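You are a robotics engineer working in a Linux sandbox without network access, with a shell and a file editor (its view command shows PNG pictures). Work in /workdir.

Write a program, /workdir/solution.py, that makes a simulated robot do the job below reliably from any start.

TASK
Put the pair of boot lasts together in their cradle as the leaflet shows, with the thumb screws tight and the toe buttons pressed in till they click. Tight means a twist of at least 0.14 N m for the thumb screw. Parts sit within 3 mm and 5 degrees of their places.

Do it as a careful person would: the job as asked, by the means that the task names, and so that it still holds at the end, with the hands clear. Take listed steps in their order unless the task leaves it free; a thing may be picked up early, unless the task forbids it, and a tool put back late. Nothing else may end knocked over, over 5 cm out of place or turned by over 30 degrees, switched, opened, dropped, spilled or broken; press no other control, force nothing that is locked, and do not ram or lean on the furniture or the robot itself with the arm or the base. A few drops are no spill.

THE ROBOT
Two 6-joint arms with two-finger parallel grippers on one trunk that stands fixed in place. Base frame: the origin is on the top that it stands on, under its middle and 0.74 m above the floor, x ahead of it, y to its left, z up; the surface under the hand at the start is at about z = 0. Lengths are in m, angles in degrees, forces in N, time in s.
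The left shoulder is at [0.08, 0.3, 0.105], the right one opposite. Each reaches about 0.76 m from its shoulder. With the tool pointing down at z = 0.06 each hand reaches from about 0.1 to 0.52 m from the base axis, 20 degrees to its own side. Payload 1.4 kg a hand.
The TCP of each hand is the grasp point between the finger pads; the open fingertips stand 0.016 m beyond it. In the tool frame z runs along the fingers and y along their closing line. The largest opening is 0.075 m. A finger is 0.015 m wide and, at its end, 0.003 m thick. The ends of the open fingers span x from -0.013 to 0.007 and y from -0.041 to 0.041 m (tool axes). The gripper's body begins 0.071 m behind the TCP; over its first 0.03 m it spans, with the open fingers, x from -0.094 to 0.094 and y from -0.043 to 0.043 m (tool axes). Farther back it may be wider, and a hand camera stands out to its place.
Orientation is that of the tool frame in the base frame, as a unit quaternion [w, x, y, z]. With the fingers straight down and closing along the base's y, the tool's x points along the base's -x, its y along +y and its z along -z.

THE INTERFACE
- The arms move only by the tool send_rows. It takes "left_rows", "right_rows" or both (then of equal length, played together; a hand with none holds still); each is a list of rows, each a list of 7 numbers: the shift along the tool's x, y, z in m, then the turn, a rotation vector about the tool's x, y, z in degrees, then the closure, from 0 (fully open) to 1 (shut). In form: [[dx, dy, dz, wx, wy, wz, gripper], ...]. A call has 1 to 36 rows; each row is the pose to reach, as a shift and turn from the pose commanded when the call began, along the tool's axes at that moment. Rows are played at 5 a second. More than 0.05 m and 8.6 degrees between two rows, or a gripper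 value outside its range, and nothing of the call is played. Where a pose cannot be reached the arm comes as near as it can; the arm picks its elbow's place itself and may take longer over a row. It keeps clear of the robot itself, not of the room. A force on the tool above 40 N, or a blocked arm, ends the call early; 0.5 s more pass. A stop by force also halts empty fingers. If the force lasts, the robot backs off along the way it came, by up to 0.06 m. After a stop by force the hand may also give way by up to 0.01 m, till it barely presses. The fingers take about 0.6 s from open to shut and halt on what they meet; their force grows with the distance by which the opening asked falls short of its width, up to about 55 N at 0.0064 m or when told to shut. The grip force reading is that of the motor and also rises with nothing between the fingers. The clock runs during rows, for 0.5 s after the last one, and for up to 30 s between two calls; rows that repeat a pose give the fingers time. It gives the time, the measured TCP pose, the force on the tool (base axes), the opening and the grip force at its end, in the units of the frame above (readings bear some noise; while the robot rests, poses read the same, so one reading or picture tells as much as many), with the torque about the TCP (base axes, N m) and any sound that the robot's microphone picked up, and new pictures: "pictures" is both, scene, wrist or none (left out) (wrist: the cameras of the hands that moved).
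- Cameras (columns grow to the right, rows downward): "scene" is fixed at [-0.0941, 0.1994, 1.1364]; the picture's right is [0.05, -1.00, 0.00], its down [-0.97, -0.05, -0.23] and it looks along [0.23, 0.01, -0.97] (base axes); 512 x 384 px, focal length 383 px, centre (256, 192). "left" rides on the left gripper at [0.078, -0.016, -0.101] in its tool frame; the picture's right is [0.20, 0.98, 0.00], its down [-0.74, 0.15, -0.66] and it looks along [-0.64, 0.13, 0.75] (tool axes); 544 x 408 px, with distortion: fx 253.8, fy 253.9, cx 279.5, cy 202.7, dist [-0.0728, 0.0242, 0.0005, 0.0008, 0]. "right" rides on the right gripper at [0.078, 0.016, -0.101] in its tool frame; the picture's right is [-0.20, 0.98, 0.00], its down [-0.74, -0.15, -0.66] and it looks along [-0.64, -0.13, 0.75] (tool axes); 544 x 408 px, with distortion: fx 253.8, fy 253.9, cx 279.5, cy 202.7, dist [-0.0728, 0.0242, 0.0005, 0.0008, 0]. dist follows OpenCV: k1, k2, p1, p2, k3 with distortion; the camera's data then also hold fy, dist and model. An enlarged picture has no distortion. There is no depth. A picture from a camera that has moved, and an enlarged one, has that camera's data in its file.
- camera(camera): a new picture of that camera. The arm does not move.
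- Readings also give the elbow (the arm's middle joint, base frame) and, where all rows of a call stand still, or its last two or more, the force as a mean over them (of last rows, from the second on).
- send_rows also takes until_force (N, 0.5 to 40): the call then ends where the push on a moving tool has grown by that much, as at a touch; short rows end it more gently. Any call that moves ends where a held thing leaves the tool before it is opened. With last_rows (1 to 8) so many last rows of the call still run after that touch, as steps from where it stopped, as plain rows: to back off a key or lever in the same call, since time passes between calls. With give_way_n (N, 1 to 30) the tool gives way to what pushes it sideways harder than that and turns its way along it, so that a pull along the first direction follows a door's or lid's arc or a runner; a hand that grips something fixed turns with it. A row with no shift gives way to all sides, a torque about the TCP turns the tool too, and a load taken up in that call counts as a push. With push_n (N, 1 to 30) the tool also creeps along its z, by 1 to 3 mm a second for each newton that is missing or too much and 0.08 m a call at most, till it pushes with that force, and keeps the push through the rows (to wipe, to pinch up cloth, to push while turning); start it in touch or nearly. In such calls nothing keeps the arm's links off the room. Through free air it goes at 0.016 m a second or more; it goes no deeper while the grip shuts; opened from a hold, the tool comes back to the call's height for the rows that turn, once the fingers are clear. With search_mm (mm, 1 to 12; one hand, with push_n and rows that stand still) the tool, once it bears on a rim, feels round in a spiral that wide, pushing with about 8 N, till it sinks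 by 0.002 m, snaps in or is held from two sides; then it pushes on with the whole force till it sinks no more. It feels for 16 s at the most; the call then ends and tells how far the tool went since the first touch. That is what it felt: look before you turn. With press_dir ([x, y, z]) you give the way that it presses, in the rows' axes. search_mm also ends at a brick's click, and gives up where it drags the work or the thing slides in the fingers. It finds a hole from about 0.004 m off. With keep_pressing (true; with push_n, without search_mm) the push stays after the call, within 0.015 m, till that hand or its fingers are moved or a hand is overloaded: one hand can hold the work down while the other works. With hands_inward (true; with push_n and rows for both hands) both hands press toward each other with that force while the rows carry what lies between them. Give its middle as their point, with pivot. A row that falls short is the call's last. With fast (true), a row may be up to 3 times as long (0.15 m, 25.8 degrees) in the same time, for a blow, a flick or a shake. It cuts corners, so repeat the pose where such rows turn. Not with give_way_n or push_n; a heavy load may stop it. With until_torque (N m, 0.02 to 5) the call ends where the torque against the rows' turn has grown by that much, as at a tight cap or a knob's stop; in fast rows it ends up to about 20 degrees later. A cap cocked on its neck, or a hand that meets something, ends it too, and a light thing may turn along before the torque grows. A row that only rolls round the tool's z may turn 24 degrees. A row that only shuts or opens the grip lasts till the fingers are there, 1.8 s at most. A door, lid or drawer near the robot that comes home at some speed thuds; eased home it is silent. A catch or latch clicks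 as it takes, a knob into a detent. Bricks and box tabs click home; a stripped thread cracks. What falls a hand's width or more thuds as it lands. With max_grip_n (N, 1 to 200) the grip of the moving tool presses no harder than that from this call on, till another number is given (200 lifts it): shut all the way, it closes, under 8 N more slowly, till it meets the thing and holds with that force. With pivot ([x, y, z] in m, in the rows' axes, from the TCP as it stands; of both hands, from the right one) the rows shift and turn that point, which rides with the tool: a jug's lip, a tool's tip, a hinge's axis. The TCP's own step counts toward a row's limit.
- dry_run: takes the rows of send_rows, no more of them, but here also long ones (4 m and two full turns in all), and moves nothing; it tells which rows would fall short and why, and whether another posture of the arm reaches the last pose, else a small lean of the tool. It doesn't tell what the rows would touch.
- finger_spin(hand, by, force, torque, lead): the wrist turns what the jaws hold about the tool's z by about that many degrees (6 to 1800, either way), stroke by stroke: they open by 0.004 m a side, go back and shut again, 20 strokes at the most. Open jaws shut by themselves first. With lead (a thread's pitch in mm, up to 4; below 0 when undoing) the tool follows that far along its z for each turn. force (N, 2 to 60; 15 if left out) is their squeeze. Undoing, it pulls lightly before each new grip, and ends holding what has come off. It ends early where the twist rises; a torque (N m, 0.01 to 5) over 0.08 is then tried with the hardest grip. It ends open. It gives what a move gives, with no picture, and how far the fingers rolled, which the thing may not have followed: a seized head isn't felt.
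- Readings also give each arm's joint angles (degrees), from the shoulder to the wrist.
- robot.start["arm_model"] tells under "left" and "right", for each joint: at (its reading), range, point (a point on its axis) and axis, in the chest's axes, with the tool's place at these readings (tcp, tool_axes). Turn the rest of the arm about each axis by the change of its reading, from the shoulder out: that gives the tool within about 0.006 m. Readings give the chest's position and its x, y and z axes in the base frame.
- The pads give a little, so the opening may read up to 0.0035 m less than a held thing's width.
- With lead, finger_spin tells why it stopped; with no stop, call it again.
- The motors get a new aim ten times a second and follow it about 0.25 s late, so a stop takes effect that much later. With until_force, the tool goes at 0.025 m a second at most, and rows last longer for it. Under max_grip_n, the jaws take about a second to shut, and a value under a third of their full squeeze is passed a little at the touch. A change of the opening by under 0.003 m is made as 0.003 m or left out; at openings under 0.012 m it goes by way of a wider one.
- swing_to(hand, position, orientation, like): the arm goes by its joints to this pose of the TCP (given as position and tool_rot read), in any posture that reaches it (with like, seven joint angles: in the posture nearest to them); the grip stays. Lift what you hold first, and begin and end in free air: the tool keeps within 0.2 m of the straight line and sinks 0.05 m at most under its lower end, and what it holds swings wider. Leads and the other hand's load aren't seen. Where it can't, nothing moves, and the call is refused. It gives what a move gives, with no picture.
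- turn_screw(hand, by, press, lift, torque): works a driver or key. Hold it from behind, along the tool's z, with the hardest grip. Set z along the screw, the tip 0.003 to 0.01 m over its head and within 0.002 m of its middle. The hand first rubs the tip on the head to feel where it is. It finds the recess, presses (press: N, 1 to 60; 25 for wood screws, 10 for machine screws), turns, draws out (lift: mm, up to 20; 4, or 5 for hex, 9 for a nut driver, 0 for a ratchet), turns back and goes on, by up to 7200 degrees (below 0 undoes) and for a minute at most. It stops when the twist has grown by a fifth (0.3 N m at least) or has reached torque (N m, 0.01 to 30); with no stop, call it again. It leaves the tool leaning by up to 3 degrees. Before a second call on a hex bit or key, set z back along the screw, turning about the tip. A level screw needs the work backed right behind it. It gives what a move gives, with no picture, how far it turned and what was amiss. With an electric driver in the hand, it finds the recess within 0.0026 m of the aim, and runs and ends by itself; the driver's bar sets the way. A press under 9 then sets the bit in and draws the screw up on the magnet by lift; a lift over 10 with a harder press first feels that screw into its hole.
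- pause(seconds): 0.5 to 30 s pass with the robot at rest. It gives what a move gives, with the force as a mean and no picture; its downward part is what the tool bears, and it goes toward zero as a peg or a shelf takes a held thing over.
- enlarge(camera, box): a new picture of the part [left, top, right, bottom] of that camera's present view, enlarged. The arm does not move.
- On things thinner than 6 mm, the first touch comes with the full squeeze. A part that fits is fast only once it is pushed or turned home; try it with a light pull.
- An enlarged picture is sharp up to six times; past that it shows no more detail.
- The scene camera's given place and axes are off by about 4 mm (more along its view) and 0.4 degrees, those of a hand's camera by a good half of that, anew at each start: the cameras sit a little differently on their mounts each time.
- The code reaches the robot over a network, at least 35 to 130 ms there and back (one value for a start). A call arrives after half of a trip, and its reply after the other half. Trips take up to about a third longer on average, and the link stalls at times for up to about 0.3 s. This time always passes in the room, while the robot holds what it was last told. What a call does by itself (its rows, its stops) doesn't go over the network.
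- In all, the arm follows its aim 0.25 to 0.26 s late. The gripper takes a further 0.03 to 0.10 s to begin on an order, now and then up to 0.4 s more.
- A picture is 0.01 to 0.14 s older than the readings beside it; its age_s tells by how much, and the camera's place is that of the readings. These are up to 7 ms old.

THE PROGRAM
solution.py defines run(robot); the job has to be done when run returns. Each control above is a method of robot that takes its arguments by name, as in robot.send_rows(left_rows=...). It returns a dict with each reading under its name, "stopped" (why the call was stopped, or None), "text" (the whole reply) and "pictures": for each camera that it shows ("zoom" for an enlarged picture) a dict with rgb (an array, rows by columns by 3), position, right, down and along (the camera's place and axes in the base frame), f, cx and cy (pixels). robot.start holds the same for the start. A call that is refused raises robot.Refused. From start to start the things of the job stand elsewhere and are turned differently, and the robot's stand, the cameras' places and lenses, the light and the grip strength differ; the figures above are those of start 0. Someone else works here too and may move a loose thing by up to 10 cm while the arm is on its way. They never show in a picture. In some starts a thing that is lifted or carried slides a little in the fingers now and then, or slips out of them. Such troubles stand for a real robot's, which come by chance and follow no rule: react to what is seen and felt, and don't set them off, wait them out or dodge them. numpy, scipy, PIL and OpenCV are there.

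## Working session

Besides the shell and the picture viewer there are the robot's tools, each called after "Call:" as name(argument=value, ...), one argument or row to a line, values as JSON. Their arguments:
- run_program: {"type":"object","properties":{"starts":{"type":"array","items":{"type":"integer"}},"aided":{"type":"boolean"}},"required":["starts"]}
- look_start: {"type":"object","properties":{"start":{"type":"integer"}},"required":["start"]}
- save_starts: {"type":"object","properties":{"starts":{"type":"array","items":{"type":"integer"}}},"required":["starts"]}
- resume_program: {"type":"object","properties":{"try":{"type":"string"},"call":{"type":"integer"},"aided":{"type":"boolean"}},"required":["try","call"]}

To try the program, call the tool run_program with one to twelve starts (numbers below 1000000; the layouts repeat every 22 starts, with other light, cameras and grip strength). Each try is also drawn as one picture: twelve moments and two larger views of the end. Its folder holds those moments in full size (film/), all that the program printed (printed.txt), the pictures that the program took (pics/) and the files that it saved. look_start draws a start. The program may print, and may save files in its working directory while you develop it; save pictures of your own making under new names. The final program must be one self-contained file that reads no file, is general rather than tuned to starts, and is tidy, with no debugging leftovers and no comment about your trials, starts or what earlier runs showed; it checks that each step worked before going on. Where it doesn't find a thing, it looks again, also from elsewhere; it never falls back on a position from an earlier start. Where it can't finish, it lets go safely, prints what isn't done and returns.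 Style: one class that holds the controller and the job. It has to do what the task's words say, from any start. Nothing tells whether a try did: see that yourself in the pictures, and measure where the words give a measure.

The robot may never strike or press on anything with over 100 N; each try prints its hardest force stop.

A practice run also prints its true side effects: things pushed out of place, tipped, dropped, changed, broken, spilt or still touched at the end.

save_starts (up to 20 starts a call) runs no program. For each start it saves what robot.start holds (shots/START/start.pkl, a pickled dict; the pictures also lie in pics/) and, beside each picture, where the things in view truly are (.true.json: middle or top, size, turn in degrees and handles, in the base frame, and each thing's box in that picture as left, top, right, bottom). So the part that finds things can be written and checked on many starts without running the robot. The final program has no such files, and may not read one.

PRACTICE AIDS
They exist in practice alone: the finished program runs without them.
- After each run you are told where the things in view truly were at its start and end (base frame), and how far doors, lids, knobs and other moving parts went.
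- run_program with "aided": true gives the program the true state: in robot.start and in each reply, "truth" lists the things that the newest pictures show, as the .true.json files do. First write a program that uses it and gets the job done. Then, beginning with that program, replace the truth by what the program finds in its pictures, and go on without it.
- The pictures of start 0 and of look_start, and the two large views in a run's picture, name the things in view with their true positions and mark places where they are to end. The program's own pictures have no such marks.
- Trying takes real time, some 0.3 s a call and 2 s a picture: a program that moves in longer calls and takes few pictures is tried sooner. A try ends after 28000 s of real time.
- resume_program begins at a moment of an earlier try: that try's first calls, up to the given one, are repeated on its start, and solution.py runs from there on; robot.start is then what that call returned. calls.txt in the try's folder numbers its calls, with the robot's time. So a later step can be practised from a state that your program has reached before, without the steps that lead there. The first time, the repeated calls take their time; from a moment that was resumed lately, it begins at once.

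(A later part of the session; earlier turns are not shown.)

```bash
cd /workdir; cat src/f_search.py
```

```text
    # ------------------------------------------------------------------------------- looking

    def photograph(self, source):
        """A new picture; it also tells more of how the table's colour looks to this camera."""
        view = self.view_of(source, self.robot.camera(camera=source.name)['pictures'][source.name])
        places = CELLS[8:68:2, 20:158:2].reshape(-1, 3)
        places = places[(seen_at(view, view.open, places) > 0) & (self.support(places) == 0)]
        if len(places) > 50 and len(source.samples) < 12:
            samples = sample(shades(view), project(view, apply(inverse(view.camera), places))[None])[0]
            source.samples.append(samples[(norm(samples[:, :2] - [0.06, -0.18]) < 0.16) & (samples[:, 2] > 4)])
            samples = np.concatenate(source.samples + [source.table[None]])
            source.table = np.median(samples, 0)
            for width in (0.06, 0.04, 0.03):
                source.table = np.exp(-(norm((samples - source.table)[:, :2]) / width) ** 2) @ np.c_[
                    samples, np.ones(len(samples))]
                source.table = source.table[:3] / source.table[3]
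        return view

    def zoom(self, view, points):
        """An enlarged picture round these points of the room, or None if it would show no more than the view."""
        pixels = project(view, apply(inverse(view.camera), points))
        pixels = pixels[in_picture(view, pixels, 0)]
        if len(pixels) == 0:
            return None
        low, high = pixels.min(0), pixels.max(0)
        half = view.size / 2 * max(1 / 5, np.max((high - low + 24) / view.size))
        if half[0] > 0.4 * view.size[0]:
            return None
        middle = np.clip((low + high) / 2, half, view.size - half)
        box = np.r_[np.ceil(middle - half), np.floor(middle + half)].astype(int).tolist()
        reply = self.robot.enlarge(camera=view.source.name, box=box)
        return self.view_of(view.source, reply['pictures']['zoom'])

    def showing(self, view, thing, place):
        """Shares of a thing's telling surface that show its own colour and the ground's; zeros if it is hidden."""
        points = thing.shape.points
        if thing.kind in ('screw', 'thimble'):
            points = points[points[:, 2] > (-5 if thing.kind == 'screw' else 3.5) * MM]
        points = apply(place, points[::1 + len(points) // 250])
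        shown = in_picture(view, project(view, points)) & ~hidden(points, self.blockers(view, thing, place))
        if shown.mean() < (0.1 if thing.kind not in PROFILES else 0.3):
            return 0, 0
        points = apply(view.camera, points[shown])
        return seen_at(view, tint(view, thing.colour), points).mean(), seen_at(view, ground(view), points).mean()

    def convincing(self, view, thing, fit):
        if fit is None or fit.share < 0.4 or fit.matched.sum() < 14:
            return False
        own, bare = self.showing(view, thing, fit.place)
        return bare < 0.5 if thing.kind == 'thimble' else own > 0.5 or thing.kind == 'cradle'

    def track(self, view, things):
        """Follow things in a view, the largest first, and give up those that have left their place."""
        seen = []
        for thing in sorted(things, key=lambda thing: -len(thing.shape.points)):
            fit = self.measure(view, thing)
            if self.convincing(view, thing, fit):
                self.absorb(view, thing, fit)
                seen.append(thing.name)
            elif fit and thing.kind != 'cradle' and thing.holder is None and self.aim_doubt(view) < 1:
                if self.showing(view, thing, self.expect(view, thing)[0])[1] > 0.7:
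                    self.lose(thing)
        return seen

    def observe(self, source):
        """Take a picture, follow what is known in it and seek what is not."""
        view = self.photograph(source)
        view.seen = self.track(view, self.known())
        source.sightings += bool(view.seen)
        self.views = self.views[-20:] + [view]
        self.unmapped.append(view)
        if self.cradle.pose is None:
            self.seek_cradle(view)
        elif source is not self.scene:
            self.seek_blocks()
            self.seek_small_parts(view)
            self.tick_off(view)
        self.map_room()
        return view

    # ------------------------------------------------------------------------------- the map of the table

    def support(self, places):
        """Height of the table or the cradle under these places."""
        if self.cradle.pose is None:
            return np.zeros(places.shape[:-1])
        return cradle_heights(apply(inverse(self.cradle.pose), places))

    def map_room(self):
        """Room is clear where a well-aimed picture shows the ground through it, and where known things lie."""
        aimed = [self.cradle.pose is not None and self.aim_doubt(view) < 0.9 for view in self.unmapped]
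        for view in [view for view, good in zip(self.unmapped, aimed) if good]:
            fixed = view.source is self.scene
            plate = silhouette(view, apply(inverse(view.camera) @ self.cradle.pose, self.cradle.shape.triangles))
            bare = cv2.medianBlur(np.maximum(tint(view, 'table'), ground(view) & cv2.dilate(plate, np.ones((7, 7)))), 3)
            bare = cv2.erode(bare & view.open, np.ones((7, 7) if fixed else (3, 3)))
            points = layers(ROOM_LEVELS)
            self.clear |= (seen_at(view, bare, points) > 0.5) & (fixed | (norm(points - view.camera[:3, 3]) < 0.65))
            slope = np.linspace(0.03, 0.09, 7)[:, None, None] * [1, 0, LEAFLET_SLOPE] + CELLS[0] * [0, 1, 0]
            self.no_leaflet |= seen_at(view, bare, slope + [self.far + 0.015, 0, 0]).mean(0) > 0.55
        self.unmapped = [view for view, good in zip(self.unmapped, aimed) if not good][-8:]
        for thing in self.known():
            if thing.holder is None:
                self.clear |= footprint(apply(thing.pose, thing.shape.points))
        rows = np.flatnonzero(self.clear[0].sum(0) >= 8)
        self.wall = max(self.wall, CELLS[0, rows.max(initial=0), 1] + CELL / 2)
        self.clutter = None

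    def leaflet_columns(self):
        possible = ~self.no_leaflet & (CELLS[0, :, 1] < self.wall)
        return cv2.morphologyEx(np.uint8(possible), cv2.MORPH_OPEN, np.ones((19, 1)))[:, 0] > 0

    def clutter_points(self):
        """Points on what may stand about besides the parts: small things, the sloping leaflets, the back wall."""
        if self.clutter is None:
            filled = np.logical_and.accumulate(~self.clear)
            inner = np.stack([cv2.erode(layer.astype(np.uint8), np.ones((3, 3))) > 0 for layer in filled])
            inner &= np.r_[filled[1:], filled[:1] & False]
            slopes = grid(np.arange(0, 0.2, 0.008), CELLS[0, self.leaflet_columns(), 1])
            self.clutter = np.r_[layers(ROOM_LEVELS + 4 * MM - self.daring)[filled & ~inner],
                                 np.c_[slopes + [self.far, 0], slopes[:, 0] * LEAFLET_SLOPE],
                                 grid([self.far + 0.28], CELLS[0, ::3, 1], np.arange(0, 0.5, 0.024))]
        return self.clutter

    # ------------------------------------------------------------------------------- finding things

    def seek_cradle(self, view):
        """The cradle is the large brown rectangle before the robot."""
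        points = layers([PLATE_TOP * MM])
        evidence = seen_at(view, tint(view, 'brown') & view.open, points)
        evidence -= seen_at(view, tint(view, 'table') & view.open, points)
        evidence *= (points[..., 0] > -0.03) & (points[..., 0] < 0.6)
        places = grid(np.arange(-0.176, 0.18, CELL), np.arange(-0.144, 0.15, CELL), [0])
        inside = np.all(np.abs(places[:, :2]) < PLATE * MM, 1)
        score, place = next(best_matches(np.float32(evidence), np.where(inside, 1, -0.4) / inside.sum(), places,
                                         range(-24, 25, 3)))[0]
        if score < 0.3:
            return
        doubt = self.aim_doubt(view)
        self.put(self.cradle, place, (10 + 5 * doubt, 10 + 5 * doubt, 0.3), (0.05, 0.05, 3 + doubt))
        if self.track(view, [self.cradle]) or view.source is self.scene:
            self.far = apply(self.cradle.pose, self.cradle.shape.sparse)[:, 0].max()
        else:
            self.cradle.pose = None

    def missing(self, kinds):
        return [part for part in self.parts if part.pose is None and part.kind in kinds]

    def seek_blocks(self):
        """Match the missing blocks to the room that looks green from every side, and check them by their edges."""
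        views = [view for view in self.views if self.missing(BLOCKS) and view.source is not self.scene
                 and self.aim_doubt(view) < 1.5]
        if not views:
            return
        points = layers(BLOCK_LEVELS)
        green, other = np.zeros((2, *points.shape[:-1]), np.float32)
        for view in views:
            covered = [apply(inverse(view.camera) @ self.world_pose(part), part.shape.triangles)
                       for part in self.known() if part.kind in BLOCKS]
            usable = view.open & ~silhouette(view, np.concatenate(covered + [np.zeros((0, 3, 3))]))
            weight = ramp(norm(points - view.camera[:3, 3]), 0.8, 0.3)
            green += weight * seen_at(view, tint(view, 'green') & usable, points)
            other += weight * seen_at(view, (ground(view) | tint(view, 'pale')) & usable, points)
        evidence = (green - 2 * other) / (green + 2 * other + 0.2)
        for part in self.known():
            if part.kind in BLOCKS and part.holder is None:
                evidence[:, footprint(apply(part.pose, part.shape.points))] = -0.5
        for kind, pair in ((kind, self.pair(kind)) for kind in BLOCKS if self.missing([kind])):
            for matches in best_matches(evidence, *block_template(self.missing([kind])[0].shape), range(0, 360, 10)):
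                matches = [place for score, place in matches if score > max(0.4, 0.75 * matches[0][0])]
                if matches and self.check_block(pair, matches, views):
                    return self.seek_blocks()

    def pair(self, kind):
        return [part for part in self.parts if part.kind == kind]

    def check_block(self, pair, matches, views):
        """Fit both mirror forms at the best matches, in the views that show most; keep the one that convinces."""
        tried, outcomes = [], []
        for place in matches:
            if len(tried) == 5 or any(norm(rotation_vector(inverse(place) @ old)) < 25 * DEGREE for old in tried):
                continue
            tried.append(place)
            points = apply(place, 0.85 * pair[0].shape.sparse)
            shown = np.array([seen_at(view, tint(view, 'green') & view.open, points).mean() for view in views])
            merit = ramp(shown, 0.45, 0.85) / [norm(view.camera[:3, 3] - place[:3, 3]) for view in views]
            best = [views[i] for i in np.argsort(-merit)[:2] if merit[i] > max(1, 0.6 * merit.max())]
            for part in pair if any(view is late for view in best for late in views[-2:]) else []:
                fits = [self.try_at(view, part, place, (5, 5, 0.3), (0.2, 0.2, 7)) for view in best]
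                shares = [fit.share if self.convincing(view, part, fit) else 0 for view, fit in zip(best, fits)]
                if max(shares) > 0:
                    chosen = int(np.argmax(shares))
                    outcomes.append((np.mean(shares), part, best[chosen], fits[chosen]))
        outcomes.sort(key=lambda outcome: -outcome[0])
        if not outcomes:
            return False
        self.log(pair[0].kind, [(o[1].name[0], round(float(o[0]), 2)) for o in outcomes])
        share, part, view, fit = outcomes[0]
        if share < 0.55 or part.holder or part.seated or any(
                rival is not part and other > share - 0.12 for other, rival, *_ in outcomes):
            return False
        if part.pose is not None:
            part.pose = None
            return False
        self.put(part, level(view.camera @ fit.place, 0), (10, 10, 0.2), (0.1, 0.1, 5))
        self.absorb(view, part, fit)
        return True

    def seek_small_parts(self, view):
        """Enlarge each patch that may be a missing small part, and try the part there in each way it can rest."""
        for colour in sorted({part.colour for part in self.missing(PROFILES) if self.aim_doubt(view) < 1.5}):
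            wanted = [part for part in self.missing(PROFILES) if part.colour == colour]
            clue, size = CLUES[wanted[0].kind]
            _, _, stats, middles = cv2.connectedComponentsWithStats(np.uint8(tint(view, clue or colour) > 128))
            for pixel, area in zip(middles[1:], stats[1:, 4]):
                spot = at_height(view, pixel, (RESTS[wanted[0].kind][0][1] + 3) * MM)
                distance = norm(spot - view.camera[:3, 3])
                if not (0.3 < area * (distance / MM / view.focal) ** 2 / size < 3.3 and distance < 0.55
                        and self.promising(view, wanted[0], spot)):
                    continue
                close = self.zoom(view, spot + grid(*[[-1, 1]] * 2, [0]) * 1.1 * norm(wanted[0].shape.points).max())
                if not self.check_small_part(close or view, wanted[0], spot):
                    self.dismissed.append((colour, spot, distance))
                elif wanted.pop(0) and not wanted:
                    break

    def promising(self, view, part, spot):
        """Whether a patch is worth a closer look: its surroundings fit, and it is neither known nor dismissed."""
        core, rim, around = (spot + circle(0, 0, 0, radius) * MM for radius in (2, 8, 16 + 5 * (part.kind == 'screw')))
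        if seen_at(view, view.open, around).mean() < 0.85 or seen_at(view, ground(view), around).mean() < 0.25:
            return False
        if part.kind == 'thimble':
            dark, bright = (seen_at(view, view.rgb[..., 1], ring) for ring in (core, rim))
            if np.percentile(dark, 85) > 0.6 * np.percentile(bright, 15) or seen_at(
                    view, tint(view, 'green'), rim).mean() > 0.4:
                return False
        distance = norm(spot - view.camera[:3, 3])
        return not any(other.colour == part.colour and norm(self.world_pose(other)[:2, 3] - spot[:2]) < 0.02
                       for other in self.known()) and sum(
            1 if distance < 0.75 * far else 1.5 for colour, old, far in self.dismissed
            if colour == part.colour and norm(old - spot) < 0.015) < 3

    def resting(self, part, view, pixel):
        """Poses in which a small part may rest with its telling patch on a pixel."""
        for tilt, height in RESTS[part.kind]:
            spot = at_height(view, pixel, height * MM)
            spot = at_height(view, pixel, height * MM + self.support(spot[None])[0])
            for yaw in range(0, 360, 24) if 0 < tilt < 180 else [0]:
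                place = shift(*spot) @ turn(Z, yaw) @ turn(Y, tilt)
                if part.kind == 'screw' and 0 < tilt < 180:
                    head, tip = self.support(apply(place, np.array([[0, 0, 0], [0, 0, -0.055]])))
                    place = place @ turn(Y, (tip - head) / 0.055 / DEGREE)
                yield place @ shift(0, 0, PATCH_SHIFTS[part.kind] * MM)

    def check_small_part(self, view, part, spot):
        pixel, fits = project(view, apply(inverse(view.camera), spot[None]))[0], []
        places = list(self.resting(part, view, pixel))
        tried = [self.try_at(view, part, place, (1, 1, 2.5), (2, 2, 9)) for place in places]
        for fit in tried:
            if self.convincing(view, part, fit):
                proof = fit.matched[fit.points[:, 2] > 3.5 * MM if part.kind == 'thimble' else fit.points[:, 2] < -7 * MM]
                if len(proof) == 0 or proof.mean() > (0.55 if part.kind == 'thimble' else 0.35):
                    fits.append(fit)
        fit = max(fits, key=lambda fit: (fit.matched - 0.3).sum(), default=None)
        self.log(part.name, spot, fit and round(fit.share, 2), len(fits))
        if fit is None or fit.share < 0.48:
            return False
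        place = places[[other is fit for other in tried].index(True)]
        even = np.ptp(self.support(apply(place, part.shape.points))) == 0 and place[2, 3] < 0.055
        self.put(part, place, (15, 15, 0.5 if even else 3), (1, 1, 30) if even else (6, 6, 30))
        self.absorb(view, part, fit)
        return True

    def log(self, *items):
        pass

    # ------------------------------------------------------------------------------- where to look from

    def lookouts(self, arm, room, around=None):
        """Random free postures of an arm with closed fingers; near a place in the room if one is given."""
        q = self.random.uniform([-150, -35, 25, 15, 40, -110], [150, 60, 150, 84, 140, 110], (20000, 6))
        q = q[self.within_limits(arm, q) > 3]
        tools = self.tool(arm, q)
        cameras = tools @ self.mount(arm)
        keep = (cameras[:, 2, 2] < -0.35) & (tools[:, 2, 3] > room.floor + 0.04) & (tools[:, 1, 3] < self.wall)
        if around is not None:
            seen = apply(inverse(cameras), around[None])[:, 0]
            keep &= (seen[:, 2] > 0.7 * norm(seen)) & (seen[:, 1] < 0)
            keep &= norm(seen) <= np.sort(norm(seen[keep]))[:900].max(initial=0)
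        q = q[keep][:1500]
        return q[self.gaps(arm, q, room, self.carried(arm, 0.0)).min(1) > 0.025][:500]

    def sight(self, arm, postures, points):
        """Pixels to the millimetre at which each posture's camera would show each point; 0 where it would not."""
        cameras = self.tool(arm, postures) @ self.mount(arm)
        seen = apply(inverse(cameras), points).astype(np.float32)
        depth = np.maximum(seen[..., 2], 0.02)
        across, down = seen[..., 0] / depth, seen[..., 1] / depth
        shown = (np.abs(across) < 0.9) & (down > -0.68) & (down < np.minimum(0.35, 1.2 * np.abs(across) - 0.3))
        spheres = [(0.06, 0.3 * side, z, 0.045) for side in (1, -1) for z in (0.03, 0.1)]
        spheres += [(-0.27 * z, 0, z, 0.045) for z in (0.03, 0.1, 0.17)]
        spheres += [(*centre, radius) for thing in self.known() if thing.kind in BLOCKS and thing.holder is None
                    for centre, radius in zip(apply(thing.pose, BULK[thing.kind][:, :3]), BULK[thing.kind][:, 3])]
        spheres = np.array(spheres)
        spheres = spheres[np.max(norm(spheres[:, None, :3] - points), 1) > 1.3 * spheres[:, 3]]
        own, radii = self.arm_spheres(arm, postures, np.zeros((0, 4)))
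        centres = apply(inverse(cameras), np.concatenate([np.tile(spheres[:, :3], (len(own), 1, 1)), own[:, :3]], 1))
        distance, rays = norm(seen), unit(seen)
        for centre, radius in zip(np.moveaxis(centres.astype(np.float32), 1, 0), np.r_[spheres[:, 3], radii]):
            along = (rays @ centre[..., None])[..., 0]
            shown &= (along < 0) | (along > distance) | (np.sum(centre ** 2, -1)[:, None] - along ** 2 > radius ** 2)
        steepness = np.clip((cameras[:, None, 2, 3] - points[:, 2]) / distance, 0, 1)
        return shown * 0.254 / distance * np.sqrt(steepness)

    def tick_off(self, view):
        """Places need less searching once a picture has shown them, above all if it showed them bare."""
        shown = ramp(self.sight(view.source, self.true_posture(view.source)[None], PLACES)[0], 0.25, 0.7)
        bare = seen_at(view, cv2.erode(ground(view) & view.open, np.ones((9, 9))), PLACES)
        self.unsearched *= 1 - shown * (0.4 + 0.55 * bare) * (self.aim_doubt(view) < 1.5)

    def scan(self, arm, places, needs, count, enough=lambda: False, around=None):
        """Look at places from up to so many sides, each time from where most of the present needs are met."""
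        used = []
        while len(used) < count and not enough():
            self.set_opening(arm, 0.0)
            room = self.room(arm, floor=SAFE_HEIGHT if self.missing(BLOCKS) else 0.05)
            postures, weights = self.lookouts(arm, room, around), needs()
            wanted = np.flatnonzero(weights > 0.3 * np.quantile(weights, 0.97) * self.random.random(len(weights)))
            if len(wanted) == 0 or len(postures) == 0:
                return
            wanted = self.random.permutation(wanted)[:500]
            gains = ramp(self.sight(arm, postures, places[wanted]), 0.25, 0.75) @ weights[wanted]
            cameras = self.tool(arm, postures) @ self.mount(arm)
            for camera in used:
                gains *= ramp(norm(cameras[:, :3, 3] - camera[:3, 3]) + 0.2 * norm(cameras[:, :3, 2] - camera[:3, 2]),
                              0.04, 0.2)
            order = np.argsort(-gains / (1.5 + np.abs(postures - arm.q) @ JOINT_LEVERS))[:4]
            if gains[order[0]] < 0.03 * weights[wanted].sum() or not any(
                    self.travel(arm, postures[i], room) for i in order):
                return
            used.append(self.observe(arm).camera)

    def employ(self, arm):
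        """Get an arm ready to work: the other one is parked, and this one has seen enough to know how it stands."""
        self.park(self.other(arm))
        self.busy = arm
        marks = np.concatenate([apply(thing.pose, thing.shape.sparse[::4]) for thing in self.known()
                                if thing.holder is None])
        self.scan(arm, marks, lambda: np.ones(len(marks)), 5, lambda: arm.sightings >= 2)

    def find_cradle(self):
        self.observe(self.scene)
        ahead = (np.abs(PLACES[:, :2] - [0.3, 0]) < [0.15, 0.5]).all(1)
        for arm in self.arms:
            self.scan(arm, PLACES, lambda: 1.0 * ahead, 8, lambda: self.cradle.pose is not None)
            self.park(arm)
        return self.cradle.pose is not None

    def search(self, likely, enough, rounds=3):
        """Search the table with either arm till enough is found; likely weighs the places."""
        def needs():
            taken = footprint(np.concatenate([apply(thing.pose, thing.shape.points) for thing in self.known()
                                              if thing.kind in BLOCKS] + [CELLS[0, :1]]))
            taken[CELLS[:, 0, 0] > self.far + 0.02] |= self.leaflet_columns() & self.no_leaflet.any()
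            return self.unsearched * likely * ~taken[cells_under(PLACES)] * (PLACES[:, 1] < self.wall + 0.06)

        for _ in range(rounds):
            for arm in sorted(self.arms, key=lambda arm: -arm.side * (likely @ PLACES[:, 1])):
                if enough():
                    return
                self.employ(arm)
                self.scan(arm, PLACES, needs, 12, enough)
            if not enough():
                self.unsearched, likely = np.sqrt(self.unsearched) + 0.1, likely + 0.05
```

```bash
cd /workdir; cat src/g_plan.py src/i_job.py
```

```text
    # ------------------------------------------------------------------------------- planning

    def last_frame(self, kind, side):
        """The frame of a last as its seated block of that kind has it, or else as the cradle has it."""
        for part in self.pair(kind):
            if part.side == side and part.seated:
                return part.pose @ shift(*np.negative(ORIGINS[kind]) * MM)
        return self.cradle.pose @ shift(*np.r_[HEEL_IN_CRADLE, POCKET_FLOOR] * [MM, -side * MM, MM]) @ turn(Z, 180)

    def seat(self, part):
        """Where a part belongs, given how the parts before it lie."""
        handling = HANDLING[part.kind]
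        place, mark = (apply(self.last_frame(kind, part.side), np.array([[along * MM, 0, 0]]))[0]
                       for kind, along in (handling.by, handling.toward))
        heading = turn(Z, np.degrees(np.arctan2(place[1] - mark[1], place[0] - mark[0])))
        return shift(*place) @ heading @ shift(*np.subtract(ORIGINS[part.kind], (handling.by[1], 0, 0)) * MM)

    def stance_costs(self, arm, room, tools, hold, exact, rise):
        """How awkward it is to have the tool at each pose, back from it and above it; infinite if it can't be.

        Up to the exact height the tool has to keep its direction; farther off it may lean.
        """
        flat = tools.reshape(-1, 4, 4)
        spheres = hand_spheres(arm.side, hold.opening * MM)
        needed = np.r_[leeway(spheres), [0.011] * sum(map(len, ARM_SPHERES.values()))]
        spare, slack = np.where(flat[:, 2, 2] < -0.2, 99.0, -99), np.ones(len(flat))
        for up, back in dict.fromkeys([(0, 0), (exact, 0), (rise, 0), (0, hold.back)]):
            live = np.flatnonzero((spare > 3) & (slack > 0))
            there = shift(0, 0, up * MM) @ flat[live] @ shift(0, 0, -back * MM)
            postures = self.postures(arm, self.leaned(arm, there) if up > exact or back else there)
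            spare[live] = np.minimum(spare[live], self.within_limits(arm, postures))
            live, postures = live[spare[live] > 3], postures[spare[live] > 3]
            gaps = self.gaps(arm, postures, room, spheres) - needed
            slack[live] = np.minimum(slack[live], gaps.min(1))
        costs = 1.5 * np.exp(-abs(slack) / 0.003) + 2 * np.exp(-abs(spare - 3) / 5) + 0.6 * (1 + flat[:, 2, 2])
        return np.where((spare > 3) & (slack > 0), costs, np.inf).reshape(tools.shape[:-2])

    def table_costs(self, arm, room, hold, poses, grasps):
        """The cost of taking or leaving a part in each pose with each grasp."""
        return self.stance_costs(arm, room, poses[..., None, :, :] @ grasps, hold, 0, LIFT)

    def seating_costs(self, arm, room, part, grasps):
        """The cost of seating a part in each of its attitudes with each grasp."""
        handling, (attitudes, dislikes) = HANDLING[part.kind], attitudes_of(part)
        low = handling.stages[-1][2] + handling.slack
        tools = (self.seat(part) @ shift(0, 0, low * MM) @ attitudes)[:, None] @ grasps
        costs = self.stance_costs(arm, room, tools, part.holds[0], *(handling.approach[i][2] - low for i in (-1, 0)))
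        return costs + dislikes[:, None] + blindness(part, grasps)

    def spare_places(self, part):
        """Poses in which a part may be set down on clear table, and how cramped each is."""
        free = self.clear[0] & ~footprint(self.standing_points(part))
        free = cv2.distanceTransform(free.astype(np.uint8), cv2.DIST_L2, 3) * CELL
        spots = PLACES[(free[cells_under(PLACES)] > 0.03) & (PLACES[:, 0] < 0.5)]
        tilt = RESTS[part.kind][0][0] if part.kind in RESTS else 0
        yaws = turn(Z, [0] if part.kind == 'thimble' else np.arange(0, 360, 15))
        places = (pose(position=spots + [0, 0, HANDLING[part.kind].height * MM])[:, None] @ yaws).reshape(-1, 4, 4)
        places = self.random.permutation(places)[:8000] @ turn(Y, tilt)
        margins = free[cells_under(apply(places, part.shape.sparse))].min(1)
        chosen = np.flatnonzero(margins > 0.015)[:120 if part.kind == 'thimble' else 1200]
        places, cramped = places[chosen], 2 * np.exp((0.015 - margins[chosen]) / 0.02)
        return places, cramped + 3 * ramp(places[:, 0, 3], 0.15, 0) + norm((places - self.world_pose(part))[:, :2, 3])

    def takes(self, arm, room, part, hold):
        """For each grasp of a hold: the cheapest way to turn it about the part as that lies now, and its cost."""
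        spins = spins_of(part, part.pose[None], 15 if hold is part.holds[0] else 5)[0]
        costs = self.table_costs(arm, room, hold, spins, hold.grasps)
        extra = hold.dislikes + 0.7 * (arm is not self.busy) + 3 * (hold is not part.holds[0])
        return Record(arm=arm, hold=hold, costs=costs.min(0) + extra, extra=extra,
                      grasps=inverse(part.pose) @ spins[costs.argmin(0)] @ hold.grasps)

    def plan(self, part, aside=False):
        """The next move of a part: an arm, a grasp, and a place to set it down, or none if it goes to its seat.

        A part that no grasp can take straight to its seat is set down where one can. Gives None if it can't be had.
        """
        rooms = {arm.name: self.room(arm, without=part, parked=True) for arm in self.arms}
        options, moves = [self.takes(arm, rooms[arm.name], part, part.holds[0]) for arm in self.arms], []
        for option in options:
            option.seating = self.seating_costs(option.arm, rooms[option.arm.name], part, option.hold.grasps).min(0)
            costs = option.costs + option.seating + np.where(aside, np.inf, 0)
            moves.append(Record(cost=costs.min(), arm=option.arm, hold=option.hold, place=None,
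                                grasp=option.grasps[costs.argmin()]))
        if min(move.cost for move in moves) > 6:
            others = [self.takes(arm, rooms[arm.name], part, hold) for arm in self.arms for hold in part.holds[1:]
                      if min(option.costs.min() for option in options) > 4]
            moves += self.detours(part, rooms, options + others, options)
        move = min(moves, key=lambda move: move.cost)
        return move if np.isfinite(move.cost) else None

    def detours(self, part, rooms, firsts, seconds):
        """For each first option the best move that sets a part down, counting in the best second one that seats it."""
        places, cramped = self.spare_places(part)
        firsts = [option for option in firsts if np.isfinite(option.costs).any()]
        if len(places) == 0 or not firsts:
            return []
        spins = spins_of(part, places, 15 if part.kind == 'thimble' else 180)

        def through(option, costs):
            arm, hold = option.arm, option.hold
            spheres = hand_spheres(arm.side, hold.opening * MM)
            heights = apply(spins[0][:, None] @ hold.grasps, spheres[:, :3])[..., 2] - spheres[:, 3]
            usable = (heights - leeway(spheres) > 0).all(-1).any(0) & np.isfinite(costs)
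            cheapest = np.flatnonzero(usable)[np.argsort(costs[usable])[:12]]
            table = np.full((len(places), len(costs)), np.inf)
            table[:, cheapest] = self.table_costs(arm, rooms[arm.name], hold, spins, hold.grasps[cheapest]).min(1)
            return table + costs

        onward = np.min([through(option, option.seating + option.extra).min(1) for option in seconds], 0)
        moves = []
        for option in sorted(firsts, key=lambda option: option.costs.min())[:4]:
            costs = through(option, option.costs) + (1 + cramped + np.minimum(onward, 30))[:, None]
            place, grasp = np.unravel_index(costs.argmin(), costs.shape)
            moves.append(Record(cost=costs.min(), arm=option.arm, hold=option.hold, place=places[place],
                                grasp=option.grasps[grasp]))
        return moves

    # ------------------------------------------------------------------------------- the job

    def find(self, part):
        """Search for a missing part, first round where it was last seen."""
        distances = norm(PLACES[:, :2] - (self.cradle.pose[:3, 3] if part.last_seen is None else part.last_seen)[:2])
        self.unsearched = np.maximum(self.unsearched, ramp(distances, 0.2, 0.12) * (part.last_seen is not None))
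        self.dismissed = []
        likely = ramp(distances, 0.65, 0.45) if part.last_seen is None else 0.02 + ramp(distances, 0.2, 0.1)
        self.search(likely, lambda: part.pose is not None)
        return part.pose is not None

    def look_round(self, part):
        """Look from close by at whatever seems to hem a part in."""
        spot = part.pose[:3, 3].copy()
        near = norm(CELLS[..., :2] - spot[:2]) < 0.13
        arm = min(self.arms, key=lambda arm: norm(shoulder(arm.side) - spot) + 0.1 * (arm is not self.busy))
        self.employ(arm)
        self.scan(arm, layers(ROOM_LEVELS)[:, near].reshape(-1, 3), lambda: 0.02 + ~self.clear[:, near].ravel(), 4,
                  around=spot)

    def next_move(self, part, aside):
        """Plan a move. If none is good, look closer, and then allow for the map making small things too tall."""
        self.clutter, self.daring = None, 0.0
        move = self.plan(part, aside)
        if move is None or move.cost > 14:
            self.look_round(part)
            for self.daring in (0.0, 0.012, 0.026):
                self.clutter = None
                move = self.plan(part, aside) if part.pose is not None else None
                if move:
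                    break
        if move and (move.arm is not self.busy or move.arm.sightings < 2):
            self.employ(move.arm)
            move = self.plan(part, aside) if part.pose is not None else None
        return move

    def advance(self, part, aside):
        """Make one move with a part: to its seat if that can be done, else to a better place on the table."""
        move = self.next_move(part, aside)
        self.log('move', part.name, move and (move.arm.name, round(move.cost, 1), move.place is None, move.hold.opening, self.daring))
        if move is None:
            return False
        arm = move.arm
        self.employ(arm)
        source = part.pose
        if source is None or not self.pick(arm, part, move.grasp, move.hold):
            return True
        self.inspect(arm, part)
        self.log('in hand', to_twist(move.grasp @ part.pose) / np.r_[[MM] * 3, [DEGREE] * 3])
        if move.place is not None:
            self.set_down(arm, part, move.place[None], [0])
        elif self.insert(arm, part):
            self.check_seated(arm, part)
        self.put_away(arm, source)
        return True

    def put_away(self, arm, source=None):
        """Set down whatever a hand still holds: on clear table, or else where it was taken from."""
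        for _ in range(2):
            if self.still_held(arm):
                places, cramped = self.spare_places(arm.held)
                self.set_down(arm, arm.held, places[:200], cramped[:200])
            if self.still_held(arm):
                arm.barred = []
        if self.still_held(arm) and source is not None:
            self.set_down(arm, arm.held, source[None], [0])

    def in_the_way(self, part):
        local = apply(inverse(self.cradle.pose) @ part.pose, part.shape.points)
        return part.kind in PROFILES and not part.seated and np.all(np.abs(local[:, :2]) < PLATE * MM + 0.005, 1).any()

    def bring(self, part, there, aside=False):
        """Move a part till it is there, finding it again whenever it is lost."""
        for _ in range(8):
            if part.holder or part.pose is None and not self.find(part):
                return False
            if there():
                return True
            if not self.advance(part, aside):
                break
        return part.pose is not None and not part.holder and there()

    def complete(self, part):
        """Seat a part, after clearing the cradle for it, and fasten it if it is a screw or a button."""
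        for _ in range(3):
            for arm in self.arms:
                arm.barred = []
                self.put_away(arm)
            if any(arm.held for arm in self.arms):
                return
            for other in self.parts if part.kind in BLOCKS else []:
                if other.pose is not None and self.in_the_way(other):
                    self.bring(other, lambda: not self.in_the_way(other), aside=True)
            for _ in range(3):
                if not part.done and self.bring(part, lambda: part.seated):
                    part.done = {'screw': self.tighten, 'button': self.press}.get(part.kind, bool)(part)
                if not part.seated:
                    break
            if part.done or part.pose is None:
                return

    def begin(self):
        """Raise the arms and look the table over; false if there is no cradle."""
        for arm in self.arms:
            self.wake(arm)
        if not self.find_cradle():
            return False
        self.search(ramp(np.abs(PLACES[:, 1] - self.cradle.pose[1, 3]), 0.65, 0.45),
                    lambda: not self.missing(COLOURS), 1)
        return True

    def review(self):
        """Look the work over once more; what has left its place counts as not done."""
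        marks = np.concatenate([apply(self.seat(part), part.shape.sparse[:12]) for part in self.parts])
        self.scan(self.busy, marks, lambda: np.ones(len(marks)), 2)
        for part in self.parts:
            if part.seated and not self.in_seat(part):
                part.seated = part.done = False

    def assemble(self):
        """Go through the leaflet's steps; a part waits till the blocks under it are in."""
        for index, part in enumerate(self.parts):
            under = [other for other in self.parts[:index] if other.side == part.side and other.kind in BLOCKS]
            if not part.done and all(other.done for other in under):
                try:
                    self.complete(part)
                except self.robot.Refused:
                    self.resync(self.busy)
                self.log('DONE' if part.done else 'FAILED', part.name)

    def finish(self):
        """Let go of anything that is still held, as low as it will go, and take the hands clear."""
        for arm in self.arms:
            self.put_away(arm)
            if self.still_held(arm):
                height = apply(self.world_pose(arm.held), arm.held.shape.points)[:, 2].min()
                self.steer(arm, shift(0, 0, -height) @ self.tool(arm), learn=0, until_force=6)
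                self.let_go(arm)
        for arm in self.arms:
            self.park(arm)

    def work(self):
        if self.begin():
            for _ in range(2):
                if not all(part.done for part in self.parts):
                    self.assemble()
                    self.review()
        self.finish()
        undone = [f'{part.name} ({"not fastened" if part.seated else "not in place"})'
                  for part in self.parts if not part.done]
        print('Not done: ' + ', '.join(undone) if undone else 'Both lasts are assembled in the cradle.')


def run(robot):
    LastAssembler(robot).work()
```

```bash
cd /workdir; cat src/h_handle.py; cat dev/rec.py dev/x8.py dev/x9.py dev/mk.sh dev/ed.py
```

```text
    # ------------------------------------------------------------------------------- taking and leaving

    def inspect(self, arm, part, others=(), marks=np.zeros((0, 3))):
        """Measure a part closely, together with other things and marks near it; false if it doesn't show."""
        def enlarged():
            points = np.r_[apply(self.world_pose(part), part.shape.sparse), marks]
            close = self.zoom(view, points) if part.kind in PROFILES else None
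            return close is not None and part.name in self.track(close, [part, *others])

        view = self.observe(arm)
        seen = part.pose is not None and (enlarged() or part.name in view.seen)
        if not seen and part.pose is not None:
            fit = self.measure(view, part, 3 if part.holder else 7, 7)
            seen = self.convincing(view, part, fit) and fit.share > 0.5
            if seen:
                self.loosen(part, 5, 1 if part.holder and part.kind == 'button' else 7)
                self.absorb(view, part, fit)
                enlarged()
        return seen and part.pose is not None

    def miss(self, arm, goal, points):
        """How far points given in the tool frame are from where the goal puts them; height counts for less."""
        return norm((apply(self.tool(arm), points) - apply(goal, points)) * [1, 1, 0.6]).max()

    def settle(self, arm, goal, points, tolerance, tries=3):
        """Steer to a pose, and again till the readings tell that the points have got there."""
        for _ in range(tries):
            if self.miss(arm, goal, points) > tolerance and not self.steer(arm, goal):
                return False
        return True

    def reach(self, arm, goal):
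        """Travel to a tool pose, leaning the tool where the arm needs that."""
        return self.travel(arm, self.postures(arm, self.leaned(arm, goal[None])[0]))

    def withdraw(self, arm, back=0.0, up=0.0):
        """Move the tool back along its fingers or straight up by so many millimetres."""
        goal = shift(0, 0, up * MM) @ self.tool(arm) @ shift(0, 0, -back * MM)
        return self.steer(arm, self.leaned(arm, goal[None]), 0.07, 0.4)

    def shun(self, arm, tool):
        """Keep later plans away from a tool pose that has failed."""
        arm.barred += [q for q in self.postures(arm, tool[None]) if np.isfinite(q).all()]

    def lose(self, part):
        """Give up what was known of a part's place, except where to begin the search."""
        if part.pose is not None:
            part.last_seen = self.world_pose(part)[:3, 3]
        if part.holder:
            part.holder.held = None
        part.pose, part.holder, part.seated, part.done, self.views = None, None, False, False, []

    def approach(self, arm, part, grasp, hold):
        """Bring the fingers by sight to a grasp on a part; false if they can't or the part isn't where it was."""
        thought = part.pose
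        self.set_opening(arm, min(arm.opening, hold.opening * MM))
        if not self.reach(arm, part.pose @ grasp @ shift(0, 0, -hold.back * MM)):
            self.shun(arm, thought @ grasp)
            return False
        self.set_opening(arm, hold.opening * MM)
        if not part.seated:
            self.loosen(part, (1.5, 1.5, 0.2), (0.1, 0.1, 2))
        seen = self.inspect(arm, part)
        if not seen and part.pose is not None and self.withdraw(arm, up=LIFT):
            seen = self.inspect(arm, part)
            self.withdraw(arm, up=-LIFT * seen)
        if not seen:
            self.shun(arm, thought @ grasp)
            self.lose(part)
            return False
        if norm(apply(part.pose, part.shape.sparse) - apply(thought, part.shape.sparse)).max() > 0.008:
            return False
        if self.steer(arm, self.leaned(arm, (part.pose @ grasp @ shift(0, 0, -0.02))[None])):
            self.inspect(arm, part)
            tolerance = (1.5 if part.kind in BLOCKS else 0.9) * MM
            if part.pose is not None and self.settle(arm, part.pose @ grasp, np.array([[0, 0, 0.014]]), tolerance):
                return True
        self.shun(arm, thought @ grasp)
        self.withdraw(arm, hold.back)
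        return False

    def pick(self, arm, part, grasp, hold):
        """Take a part and lift it; false if the fingers didn't get it."""
        if not self.approach(arm, part, grasp, hold):
            return False
        held = inverse(self.tool(arm)) @ part.pose
        self.set_opening(arm, 0.0)
        self.log('closed', part.name, arm.opening, to_twist(grasp @ held))
        if arm.opening < (EMPTY if part.kind in BLOCKS else 0.6 * hold.width * MM):
            self.set_opening(arm, hold.opening * MM)
            self.withdraw(arm, hold.back)
            self.lose(part)
            return False
        if part.kind in PROFILES and hold.across:
            squared = from_twist(np.r_[0, 0, 0, np.cross([0, held[1, 2], 0], held[:3, 2])]) @ held
            self.put(part, pose(squared[:3, :3], held[:3, 3] * [1, 0, 1]), (1.2, 0.4, 1.2), (1, 2, 1), arm)
        else:
            self.put(part, held, 2, 2.5, arm)
        arm.held, arm.hold, part.seated = part, hold, False
        self.withdraw(arm, up=LIFT)
        return self.still_held(arm)

    def still_held(self, arm):
        """Whether the fingers still feel the part that they took; if not, it has to be found again."""
        if arm.held and arm.opening < EMPTY:
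            self.log('slipped', arm.held.name, self.world_pose(arm.held)[:3, 3])
            self.lose(arm.held)
        return arm.held is not None

    def let_go(self, arm):
        """Ease off, open the fingers round the held part and draw them back."""
        part = arm.held
        place = self.world_pose(part)
        self.steer(arm, self.tool(arm), learn=0)
        self.set_opening(arm, arm.hold.opening * MM)
        arm.held = None
        self.put(part, place, 1.5, 2)
        self.withdraw(arm, arm.hold.back)

    def carry(self, arm, goals, costs):
        """Carry the held part to the cheapest of some poses that can be reached; gives its index or None."""
        for _ in range(4):
            if not self.still_held(arm):
                break
            prices = costs(self.room(arm), inverse(arm.held.pose)[None])[:, 0]
            if not np.isfinite(prices.min(initial=np.inf)):
                break
            tool = goals[prices.argmin()] @ inverse(arm.held.pose)
            if self.reach(arm, tool):
                return prices.argmin()
            if self.still_held(arm):
                self.shun(arm, tool)
        return None

    def set_down(self, arm, part, places, dislikes):
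        """Leave the held part on the table, at whichever of these places is best."""
        spins = spins_of(part, places, 7.5)
        poses, dislikes = spins.reshape(-1, 4, 4), np.repeat(dislikes, spins.shape[1])[:, None]
        chosen = self.carry(arm, shift(0, 0, LIFT * MM) @ poses,
                            lambda room, grasps: self.table_costs(arm, room, arm.hold, poses, grasps) + dislikes)
        if chosen is None:
            return
        place = poses[chosen]
        self.loosen(part, 0.7, 1.5)
        self.inspect(arm, part)
        for height in (7, 0.5):
            if self.still_held(arm):
                self.steer(arm, shift(0, 0, height * MM) @ place @ inverse(part.pose), learn=0.6 * (height > 1))
        if self.still_held(arm):
            self.let_go(arm)
            level_place = shift(*part.pose[:2, 3], place[2, 3]) @ pose(place[:3, :3])
            self.put(part, level_place, (2, 2, 0.3), (0.2, 0.2, 3) if part.kind in BLOCKS else (1, 1, 8))
            if not self.inspect(arm, part):
                self.lose(part)

    # ------------------------------------------------------------------------------- fitting

    def beneath(self, part):
        """The cradle and the seated blocks of the last that a part belongs to."""
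        return [self.cradle] + [other for other in self.parts if other.seated and other.side == part.side
                                and other.kind in BLOCKS and other is not part]

    def insert(self, arm, part):
        """Carry the held part to its seat, aim it by sight, lower it in and let go; false if it hasn't gone in."""
        handling, attitudes = HANDLING[part.kind], attitudes_of(part)[0]

        def goal(offset):
            return self.seat(part) @ shift(*np.multiply(offset, MM)) @ attitudes[chosen] @ inverse(part.pose)

        chosen = self.carry(arm, self.seat(part) @ shift(*np.multiply(handling.approach[0], MM)) @ attitudes,
                            lambda room, grasps: self.seating_costs(arm, room, part, grasps))
        if chosen is None:
            return False
        bottom = part.shape.sparse[:, 2].min()
        foot = part.shape.sparse[part.shape.sparse[:, 2] < bottom + 0.005]
        mouth = circle(0, 0, bottom / MM + handling.depth, 14) * MM
        for attempt in range(6):
            self.loosen(part, 0.5, 1)
            for offset in handling.approach[1:] * (attempt == 0) + handling.approach[-1:] * 2:
                if self.still_held(arm):
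                    seen = self.inspect(arm, part, self.beneath(part), apply(self.seat(part), mouth))
                if not self.still_held(arm):
                    return False
                self.log('aim', part.name, seen, round(self.miss(arm, goal(offset), apply(part.pose, foot)) / MM, 1))
                aside = (attempt > 1) * 1.2 * turn(Z, 100 * attempt)[:3, 0]
                self.settle(arm, goal(offset + aside), apply(part.pose, foot), 0.7 * MM)
            if self.lower(arm, part, lambda offset: goal(offset + aside), feel=attempt > 0 and part.kind == 'button'):
                self.let_go(arm)
                return True
            if not self.still_held(arm):
                return False
            self.steer(arm, goal(handling.approach[-1]), learn=0)
        self.shun(arm, goal(handling.stages[-1]))
        self.steer(arm, self.leaned(arm, goal(handling.approach[0])[None]))
        return False

    def lower(self, arm, part, goal, feel):
        """Lower the held part stage by stage, feeling round for the hole if need be; false where it stays above."""
        def stuck():
            return (self.tool(arm)[2, 3] - goal(offset)[2, 3]) / MM + min(offset[2], 0) > HANDLING[part.kind].slack

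        for offset in HANDLING[part.kind].stages:
            self.steer(arm, goal(offset), 0.025, 0)
            if feel and self.still_held(arm) and stuck():
                self.log('feel', (self.tool(arm)[2, 3] - goal(offset)[2, 3]) / MM + min(offset[2], 0))
                self.push_down(arm, 8, 5, search_mm=3)
                if self.still_held(arm):
                    self.steer(arm, goal(offset), 0.025, 0)
            if not self.still_held(arm):
                return False
            self.log('stage', offset, to_twist(inverse(self.seat(part)) @ self.world_pose(part)) / np.r_[[MM] * 3, [DEGREE] * 3])
            if stuck():
                return False
        return True

    def push_down(self, arm, force, rows, **options):
        """Press straight down with a force, and ease off again."""
        reply = self.send(arm, np.stack([arm.command] * rows), push_n=force, press_dir=(-arm.command[2, :3]).tolist(),
                          **options)
        self.log('pushed', force, reply['text'].split('head pan')[-1].split('\n')[1:], self.tool(arm)[:3, 3] / MM, reply[arm.name + '_wrist_force'])
        self.resync(arm)
        return reply

    def lean_of(self, view, button):
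        """The best fitting of the poses that a button can have in its socket: upright, or leaning on the rim."""
        seat = self.seat(button)
        leaning = turn(Z, np.arange(0, 360, 30)) @ shift(3.7 * MM, 0, 0) @ turn(Y, 43) @ shift(0, 0, 3.5 * MM)
        places = [seat, *seat @ leaning]
        view = self.zoom(view, apply(seat, 1.6 * button.shape.sparse)) or view
        fits = [self.try_at(view, button, place, 0.7, 1.5 if place is seat else 4) for place in places]
        scores = [(fit.matched - 0.3).sum() / np.sqrt(fit.count) if fit else -9 for fit in fits]
        self.log('lean', np.array(scores))
        return places[np.argmax(scores + 0.5 * (np.arange(len(scores)) == 0))]

    def in_seat(self, part):
        off, block = inverse(self.seat(part)) @ part.pose, part.kind in BLOCKS
        return (norm(off[:2, 3]) < 3 * MM and off[2, 3] < (2.5 + 1.5 * HANDLING[part.kind].proud + (not block)) * MM
                and off[2, 2] > np.cos((2.5 if block else 12) * DEGREE))

    def check_seated(self, arm, part):
        """Look, if need be from a second place, whether a part that was let go lies in its seat."""
        released = part.pose
        for again in (False, True):
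            if again and not self.withdraw(arm, up=LIFT):
                break
            if part.kind == 'button':
                self.put(part, self.seat(part), 1, 2)
                self.put(part, self.lean_of(self.photograph(arm), part), 1, 3)
            elif part.kind in PROFILES:
                self.put(part, self.seat(part) @ shift(0, 0, HANDLING[part.kind].proud * MM), (0.7, 0.7, 3), 2)
            else:
                self.put(part, level(released, self.seat(part)[2, 3]), 1.5, 1.2)
            seen = self.inspect(arm, part, self.beneath(part))
            self.log('seated?', part.name, seen and to_twist(inverse(self.seat(part)) @ part.pose) / np.r_[[MM] * 3, [DEGREE] * 3])
            part.seated = seen and self.in_seat(part)
            if part.seated:
                break
        if not seen:
            self.lose(part)
        elif part.seated and part.kind in BLOCKS:
            self.put(part, level(part.pose, self.seat(part)[2, 3]), (0.7, 0.7, 0.2), (0.15, 0.15, 0.7))

    # ------------------------------------------------------------------------------- fastening

    def stances(self, part, spot, sweep, leans, hold):
        """Tool poses over a seated part that have it at a spot in the tool frame, and their costs for each arm.

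        From each the hand has to be able to roll through the sweep.
        """
        headings, leans = grid(np.arange(0, 360, 10), leans).T
        grasps = turn(Z, headings) @ DOWN @ turn(Y, leans) @ shift(*np.negative(spot) * MM)
        tools = (pose(position=part.pose[:3, 3]) @ grasps)[:, None] @ turn(Z, sweep)
        return grasps, np.array([
            self.stance_costs(arm, self.room(arm, without=part, parked=True), tools, hold, 0, 0).max(1)
            + np.abs(leans) / 10 + 0.7 * (arm is not self.busy) for arm in self.arms])

    def stand_over(self, part, spot, sweep, leans, opening):
        """Bring a hand to the best stance over a seated part; gives the arm, or None."""
        hold = Record(opening=opening, back=35)
        grasps, costs = self.stances(part, spot, sweep, leans, hold)
        if not np.isfinite(costs.min()):
            return None
        arm, best = np.unravel_index(costs.argmin(), costs.shape)
        arm = self.arms[arm]
        self.put(part, pose(position=part.pose[:3, 3]), (0.7, 0.7, 1), 1)
        self.employ(arm)
        self.log('over', part.name, arm.name, costs.min())
        return arm if part.seated and self.approach(arm, part, grasps[best], hold) else None

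    def stands_proud(self, arm, part):
        """By how many millimetres a seated turned part is seen to stand above its final place; NaN if unseen."""
        self.put(part, self.seat(part) @ shift(0, 0, HANDLING[part.kind].proud / 2 * MM), (0.7, 0.7, 2), 1.5)
        if not self.inspect(arm, part, self.beneath(part)):
            return np.nan
        self.log('proud', part.name, (part.pose[:3, 3] - self.seat(part)[:3, 3]) / MM)
        return (part.pose[2, 3] - self.seat(part)[2, 3]) / MM

    def tighten(self, screw):
        """Spin a screw down by its head; true if it twice stands the twist and its head is seen to be down."""
        arm = self.stand_over(screw, (0, 0, 12), np.arange(-60, 61, 30), [0], 30)
        if arm is None:
            return False
        tight = 0
        for _ in range(8):
            reply = self.note(self.robot.finger_spin(hand=arm.name, by=1800, force=15, torque=TWIST, lead=PITCH))
            self.log('spin', reply.get('fingers rolled'), reply.get('strokes'), reply['stopped'], self.tool(arm)[:3, 3] / MM)
            held_back = 'torque' in (reply['stopped'] or '')
            tight = held_back * (tight + 1)
            if tight == 2 or reply['stopped'] and not held_back:
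                break
        arm.grip = 1 - min(1, arm.opening / FULL_OPENING)
        self.resync(arm)
        self.withdraw(arm, 25)
        return self.stands_proud(arm, screw) < 2 and tight == 2

    def press(self, button):
        """Press a button with the shut fingertips, harder each time, till it clicks."""
        arm = self.stand_over(button, (1.5, 0, 25), [0], (0, -8, 8, -16, 16), 0)
        if arm is None:
            return False
        for force in PUSHES:
            clicked = 'click' in self.push_down(arm, force, 15)['text']
            if clicked:
                break
        self.withdraw(arm, 35)
        self.check_seated(arm, button)
        return clicked and button.seated


import pickle, time
np.set_printoptions(precision=3,suppress=True,linewidth=170)
class Rec:
    "logs all calls"
    def __init__(s,robot):
        s.r=robot;s.start=robot.start;s.Refused=robot.Refused;s.log=[];s.tag='';s.truth={};s.lines=[];s.base=0;s.time=0;s.add('start',{},robot.start)
    def add(s,n,kw,r):
        for th in r.get('truth') or []:
            key=[k for k,t in s.truth.items() if t['name']==th['name'] and (np.linalg.norm(np.subtract(t['centre'],th['centre']))<.01 or th['name'] not in('thumb screw','steel thimble','leaflet','black tread block'))]
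            s.truth[key[0] if key else len(s.truth)]=th
        e=dict(r);e['call']=n;e['kw']=kw;e['tag']=s.tag;e.pop('arm_model',None)
        e['pictures']={k:{**p,'rgb':cv2.imencode('.png',p['rgb'])[1]} for k,p in (r.get('pictures') or {}).items()}
        s.log.append(e);s.time=r.get('time',s.time)
    def dry_run(s,**kw):
        r=s.r.dry_run(**kw);s.log.append({'call':'dry_run','kw':{},'pictures':{},'text':r['text']});return r
    def __getattr__(s,n):
        def f(**kw):
            r=getattr(s.r,n)(**kw);s.add(n,kw,r)
            if r.get('stopped') or 'out of reach' in r['text']:print('STOP',len(s.log)-1,s.tag,r.get('stopped'),[l[:150] for l in r['text'].split('\n') if 'reach' in l][:1])
            return r
        return f
    def save(s): pickle.dump((s.log,list(s.truth.values())),open('log.pkl','wb'));open('lines.txt','w').write('\n'.join(s.lines)+'\n')
def run(robot):
    R=Rec(robot)
    try: go(R)
    finally: R.save()
def fmt(a):
    if isinstance(a,np.ndarray):return '['+' '.join('%.1f'%x if abs(a).max()>1.5 else '%.2f'%x if abs(a).max()>.03 else '%.4f'%x for x in a.ravel())+']'
    if isinstance(a,(float,np.floating)):return '%.3g'%a
    if isinstance(a,(tuple,list)):return '('+' '.join(map(fmt,a))+')'
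    return str(a)
def attach(J,R,quiet=()):
    def log(*a):
        line='%d %s'%(len(R.log)-1+R.base,' '.join(map(fmt,a)));R.lines.append(line)
    J.log=log;J.robot=R
    def absorb(view,thing,fit):
        R.log[-1].setdefault('fits',[]).append((thing.name,project(view,apply(fit.place,fit.points)).astype(np.float16),fit.matched.astype(np.float16)))
        LastAssembler.absorb(J,view,thing,fit)
    J.absorb=absorb
def snap(J,R,name):
    lg=J.__dict__.pop('log',None);ab=J.__dict__.pop('absorb');J.robot=None;v,u=J.views,J.unmapped;J.views=J.unmapped=[]
    pickle.dump({k:v for k,v in J.__dict__.items() if not callable(v)},open('J_%d.pkl'%(len(R.log)-1+R.base),'wb'));J.robot=R;J.log=lg;J.absorb=ab;J.views,J.unmapped=v,u;lg('snap',name,'t',round(R.time))
def restore(R,path):
    J=LastAssembler(R);fresh=J.parts;J.__dict__.update(pickle.load(open(path,'rb')));R.base=int(path.split('_')[-1][:-4]);J.views=[];J.unmapped=[]
    for p,f in zip(J.parts,fresh):p.shape,p.holds=f.shape,f.holds;p.__dict__.setdefault('last_seen',None)
    for a in J.arms:a.__dict__.setdefault('barred',[])
    attach(J,R);return J
def go(R):
    J=LastAssembler(R);attach(J,R)
    complete=J.complete
    def c(p):complete(p);snap(J,R,p.name)
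    J.complete=c
    J.work()
def unwrap(rv):
    out=[np.zeros(3)]
    for r in rv:
        c=r+unit(r)*2*np.pi*np.arange(-1,2)[:,None];out.append(c[norm(c-out[-1]).argmin()])
    return np.array(out[1:])
def go(R):
    J=LastAssembler(R);attach(J,R);out=[]
    for a in J.arms:J.wake(a)
    rng=np.random.default_rng(int(abs(R.start['left_position'][0])*1e4))
    a=J.arms[0];room=J.room(a);room.floor=-1;J.wall=2
    q=rng.uniform([-140,-45,20,-20,20,-115],[165,85,172,86,160,115],(400000,6));q=q[J.within_limits(a,q)>2]
    T=tool_pose(a.side,q);p=T[:,:3,3]
    near=(p[:,0]>-.06)&(p[:,0]<.16)&(p[:,1]<.28)|(norm(p[:,:2]-shoulder(1)[:2])<.19)
    T=T[(p[:,2]>0)&(p[:,2]<.12)&(T[:,2,2]<-.3)&near&(p[:,1]>-.3)]
    for goal in T:
        p=goal[:3,3];c=shoulder(1) if norm(p[:2]-shoulder(1)[:2])<.19 else np.array([0,p[1]*(abs(p[1])>.12),0])
        d=unit(unit((p-c)*[1,1,0])*rng.uniform(0,1)+[0,0,rng.uniform(0,1)])
        qs=posture(1,pose(position=np.outer(np.linspace(.12,-.03,26),d))@goal)
        ok=J.within_limits(a,qs)>0
        if not ok[:20].all():continue
        qs=qs[np.logical_and.accumulate(ok)]
        way=np.r_[a.q+np.linspace(0,1,11)[1:-1,None]*(qs[0]-a.q),qs]
        g=J.gaps(a,way[:10],room,J.carried(a,.03)).min()
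        if g<.02:continue
        tw=to_twist(inverse(a.command)@tool_pose(a.side,way));rv=unwrap(tw[:,3:])
        if norm(rv).max()>300*DEGREE:continue
        grip=rng.choice([.6,.6,.6,1,0]);rows=np.c_[tw[:,:3],rv/DEGREE,np.full(len(way),grip)].tolist()
        try:r=R.r.dry_run(**{a.name+'_rows':rows})
        except R.Refused as e:r={'text':'REFUSED '+str(e)}
        out.append((a.side,way,J.other(a).q,r['text'],grip,norm(rv).max()/DEGREE))
        if len(out)==700:break
    pickle.dump(out,open('probe.pkl','wb'));print(len(out))
#!/bin/bash
cd /workdir; cat src/[a-w]_*.py dev/rec.py dev/$1 > solution.py; python3 -m py_compile solution.py
def edit(p,*pairs):
    p='/workdir/src/'+p if '/' not in p else p
    s=open(p).read()
    for a,b in pairs:
        assert s.count(a)==1,(p,s.count(a),a)
        s=s.replace(a,b)
    open(p,'w').write(s)
def between(p,a,b,new):
    p='/workdir/src/'+p if '/' not in p else p
    s=open(p).read();i=s.index(a);j=s.index(b,i) if b else len(s);open(p,'w').write(s[:i]+new+s[j:])
def append(p,new):
    open('/workdir/src/'+p,'a').write(new)
```

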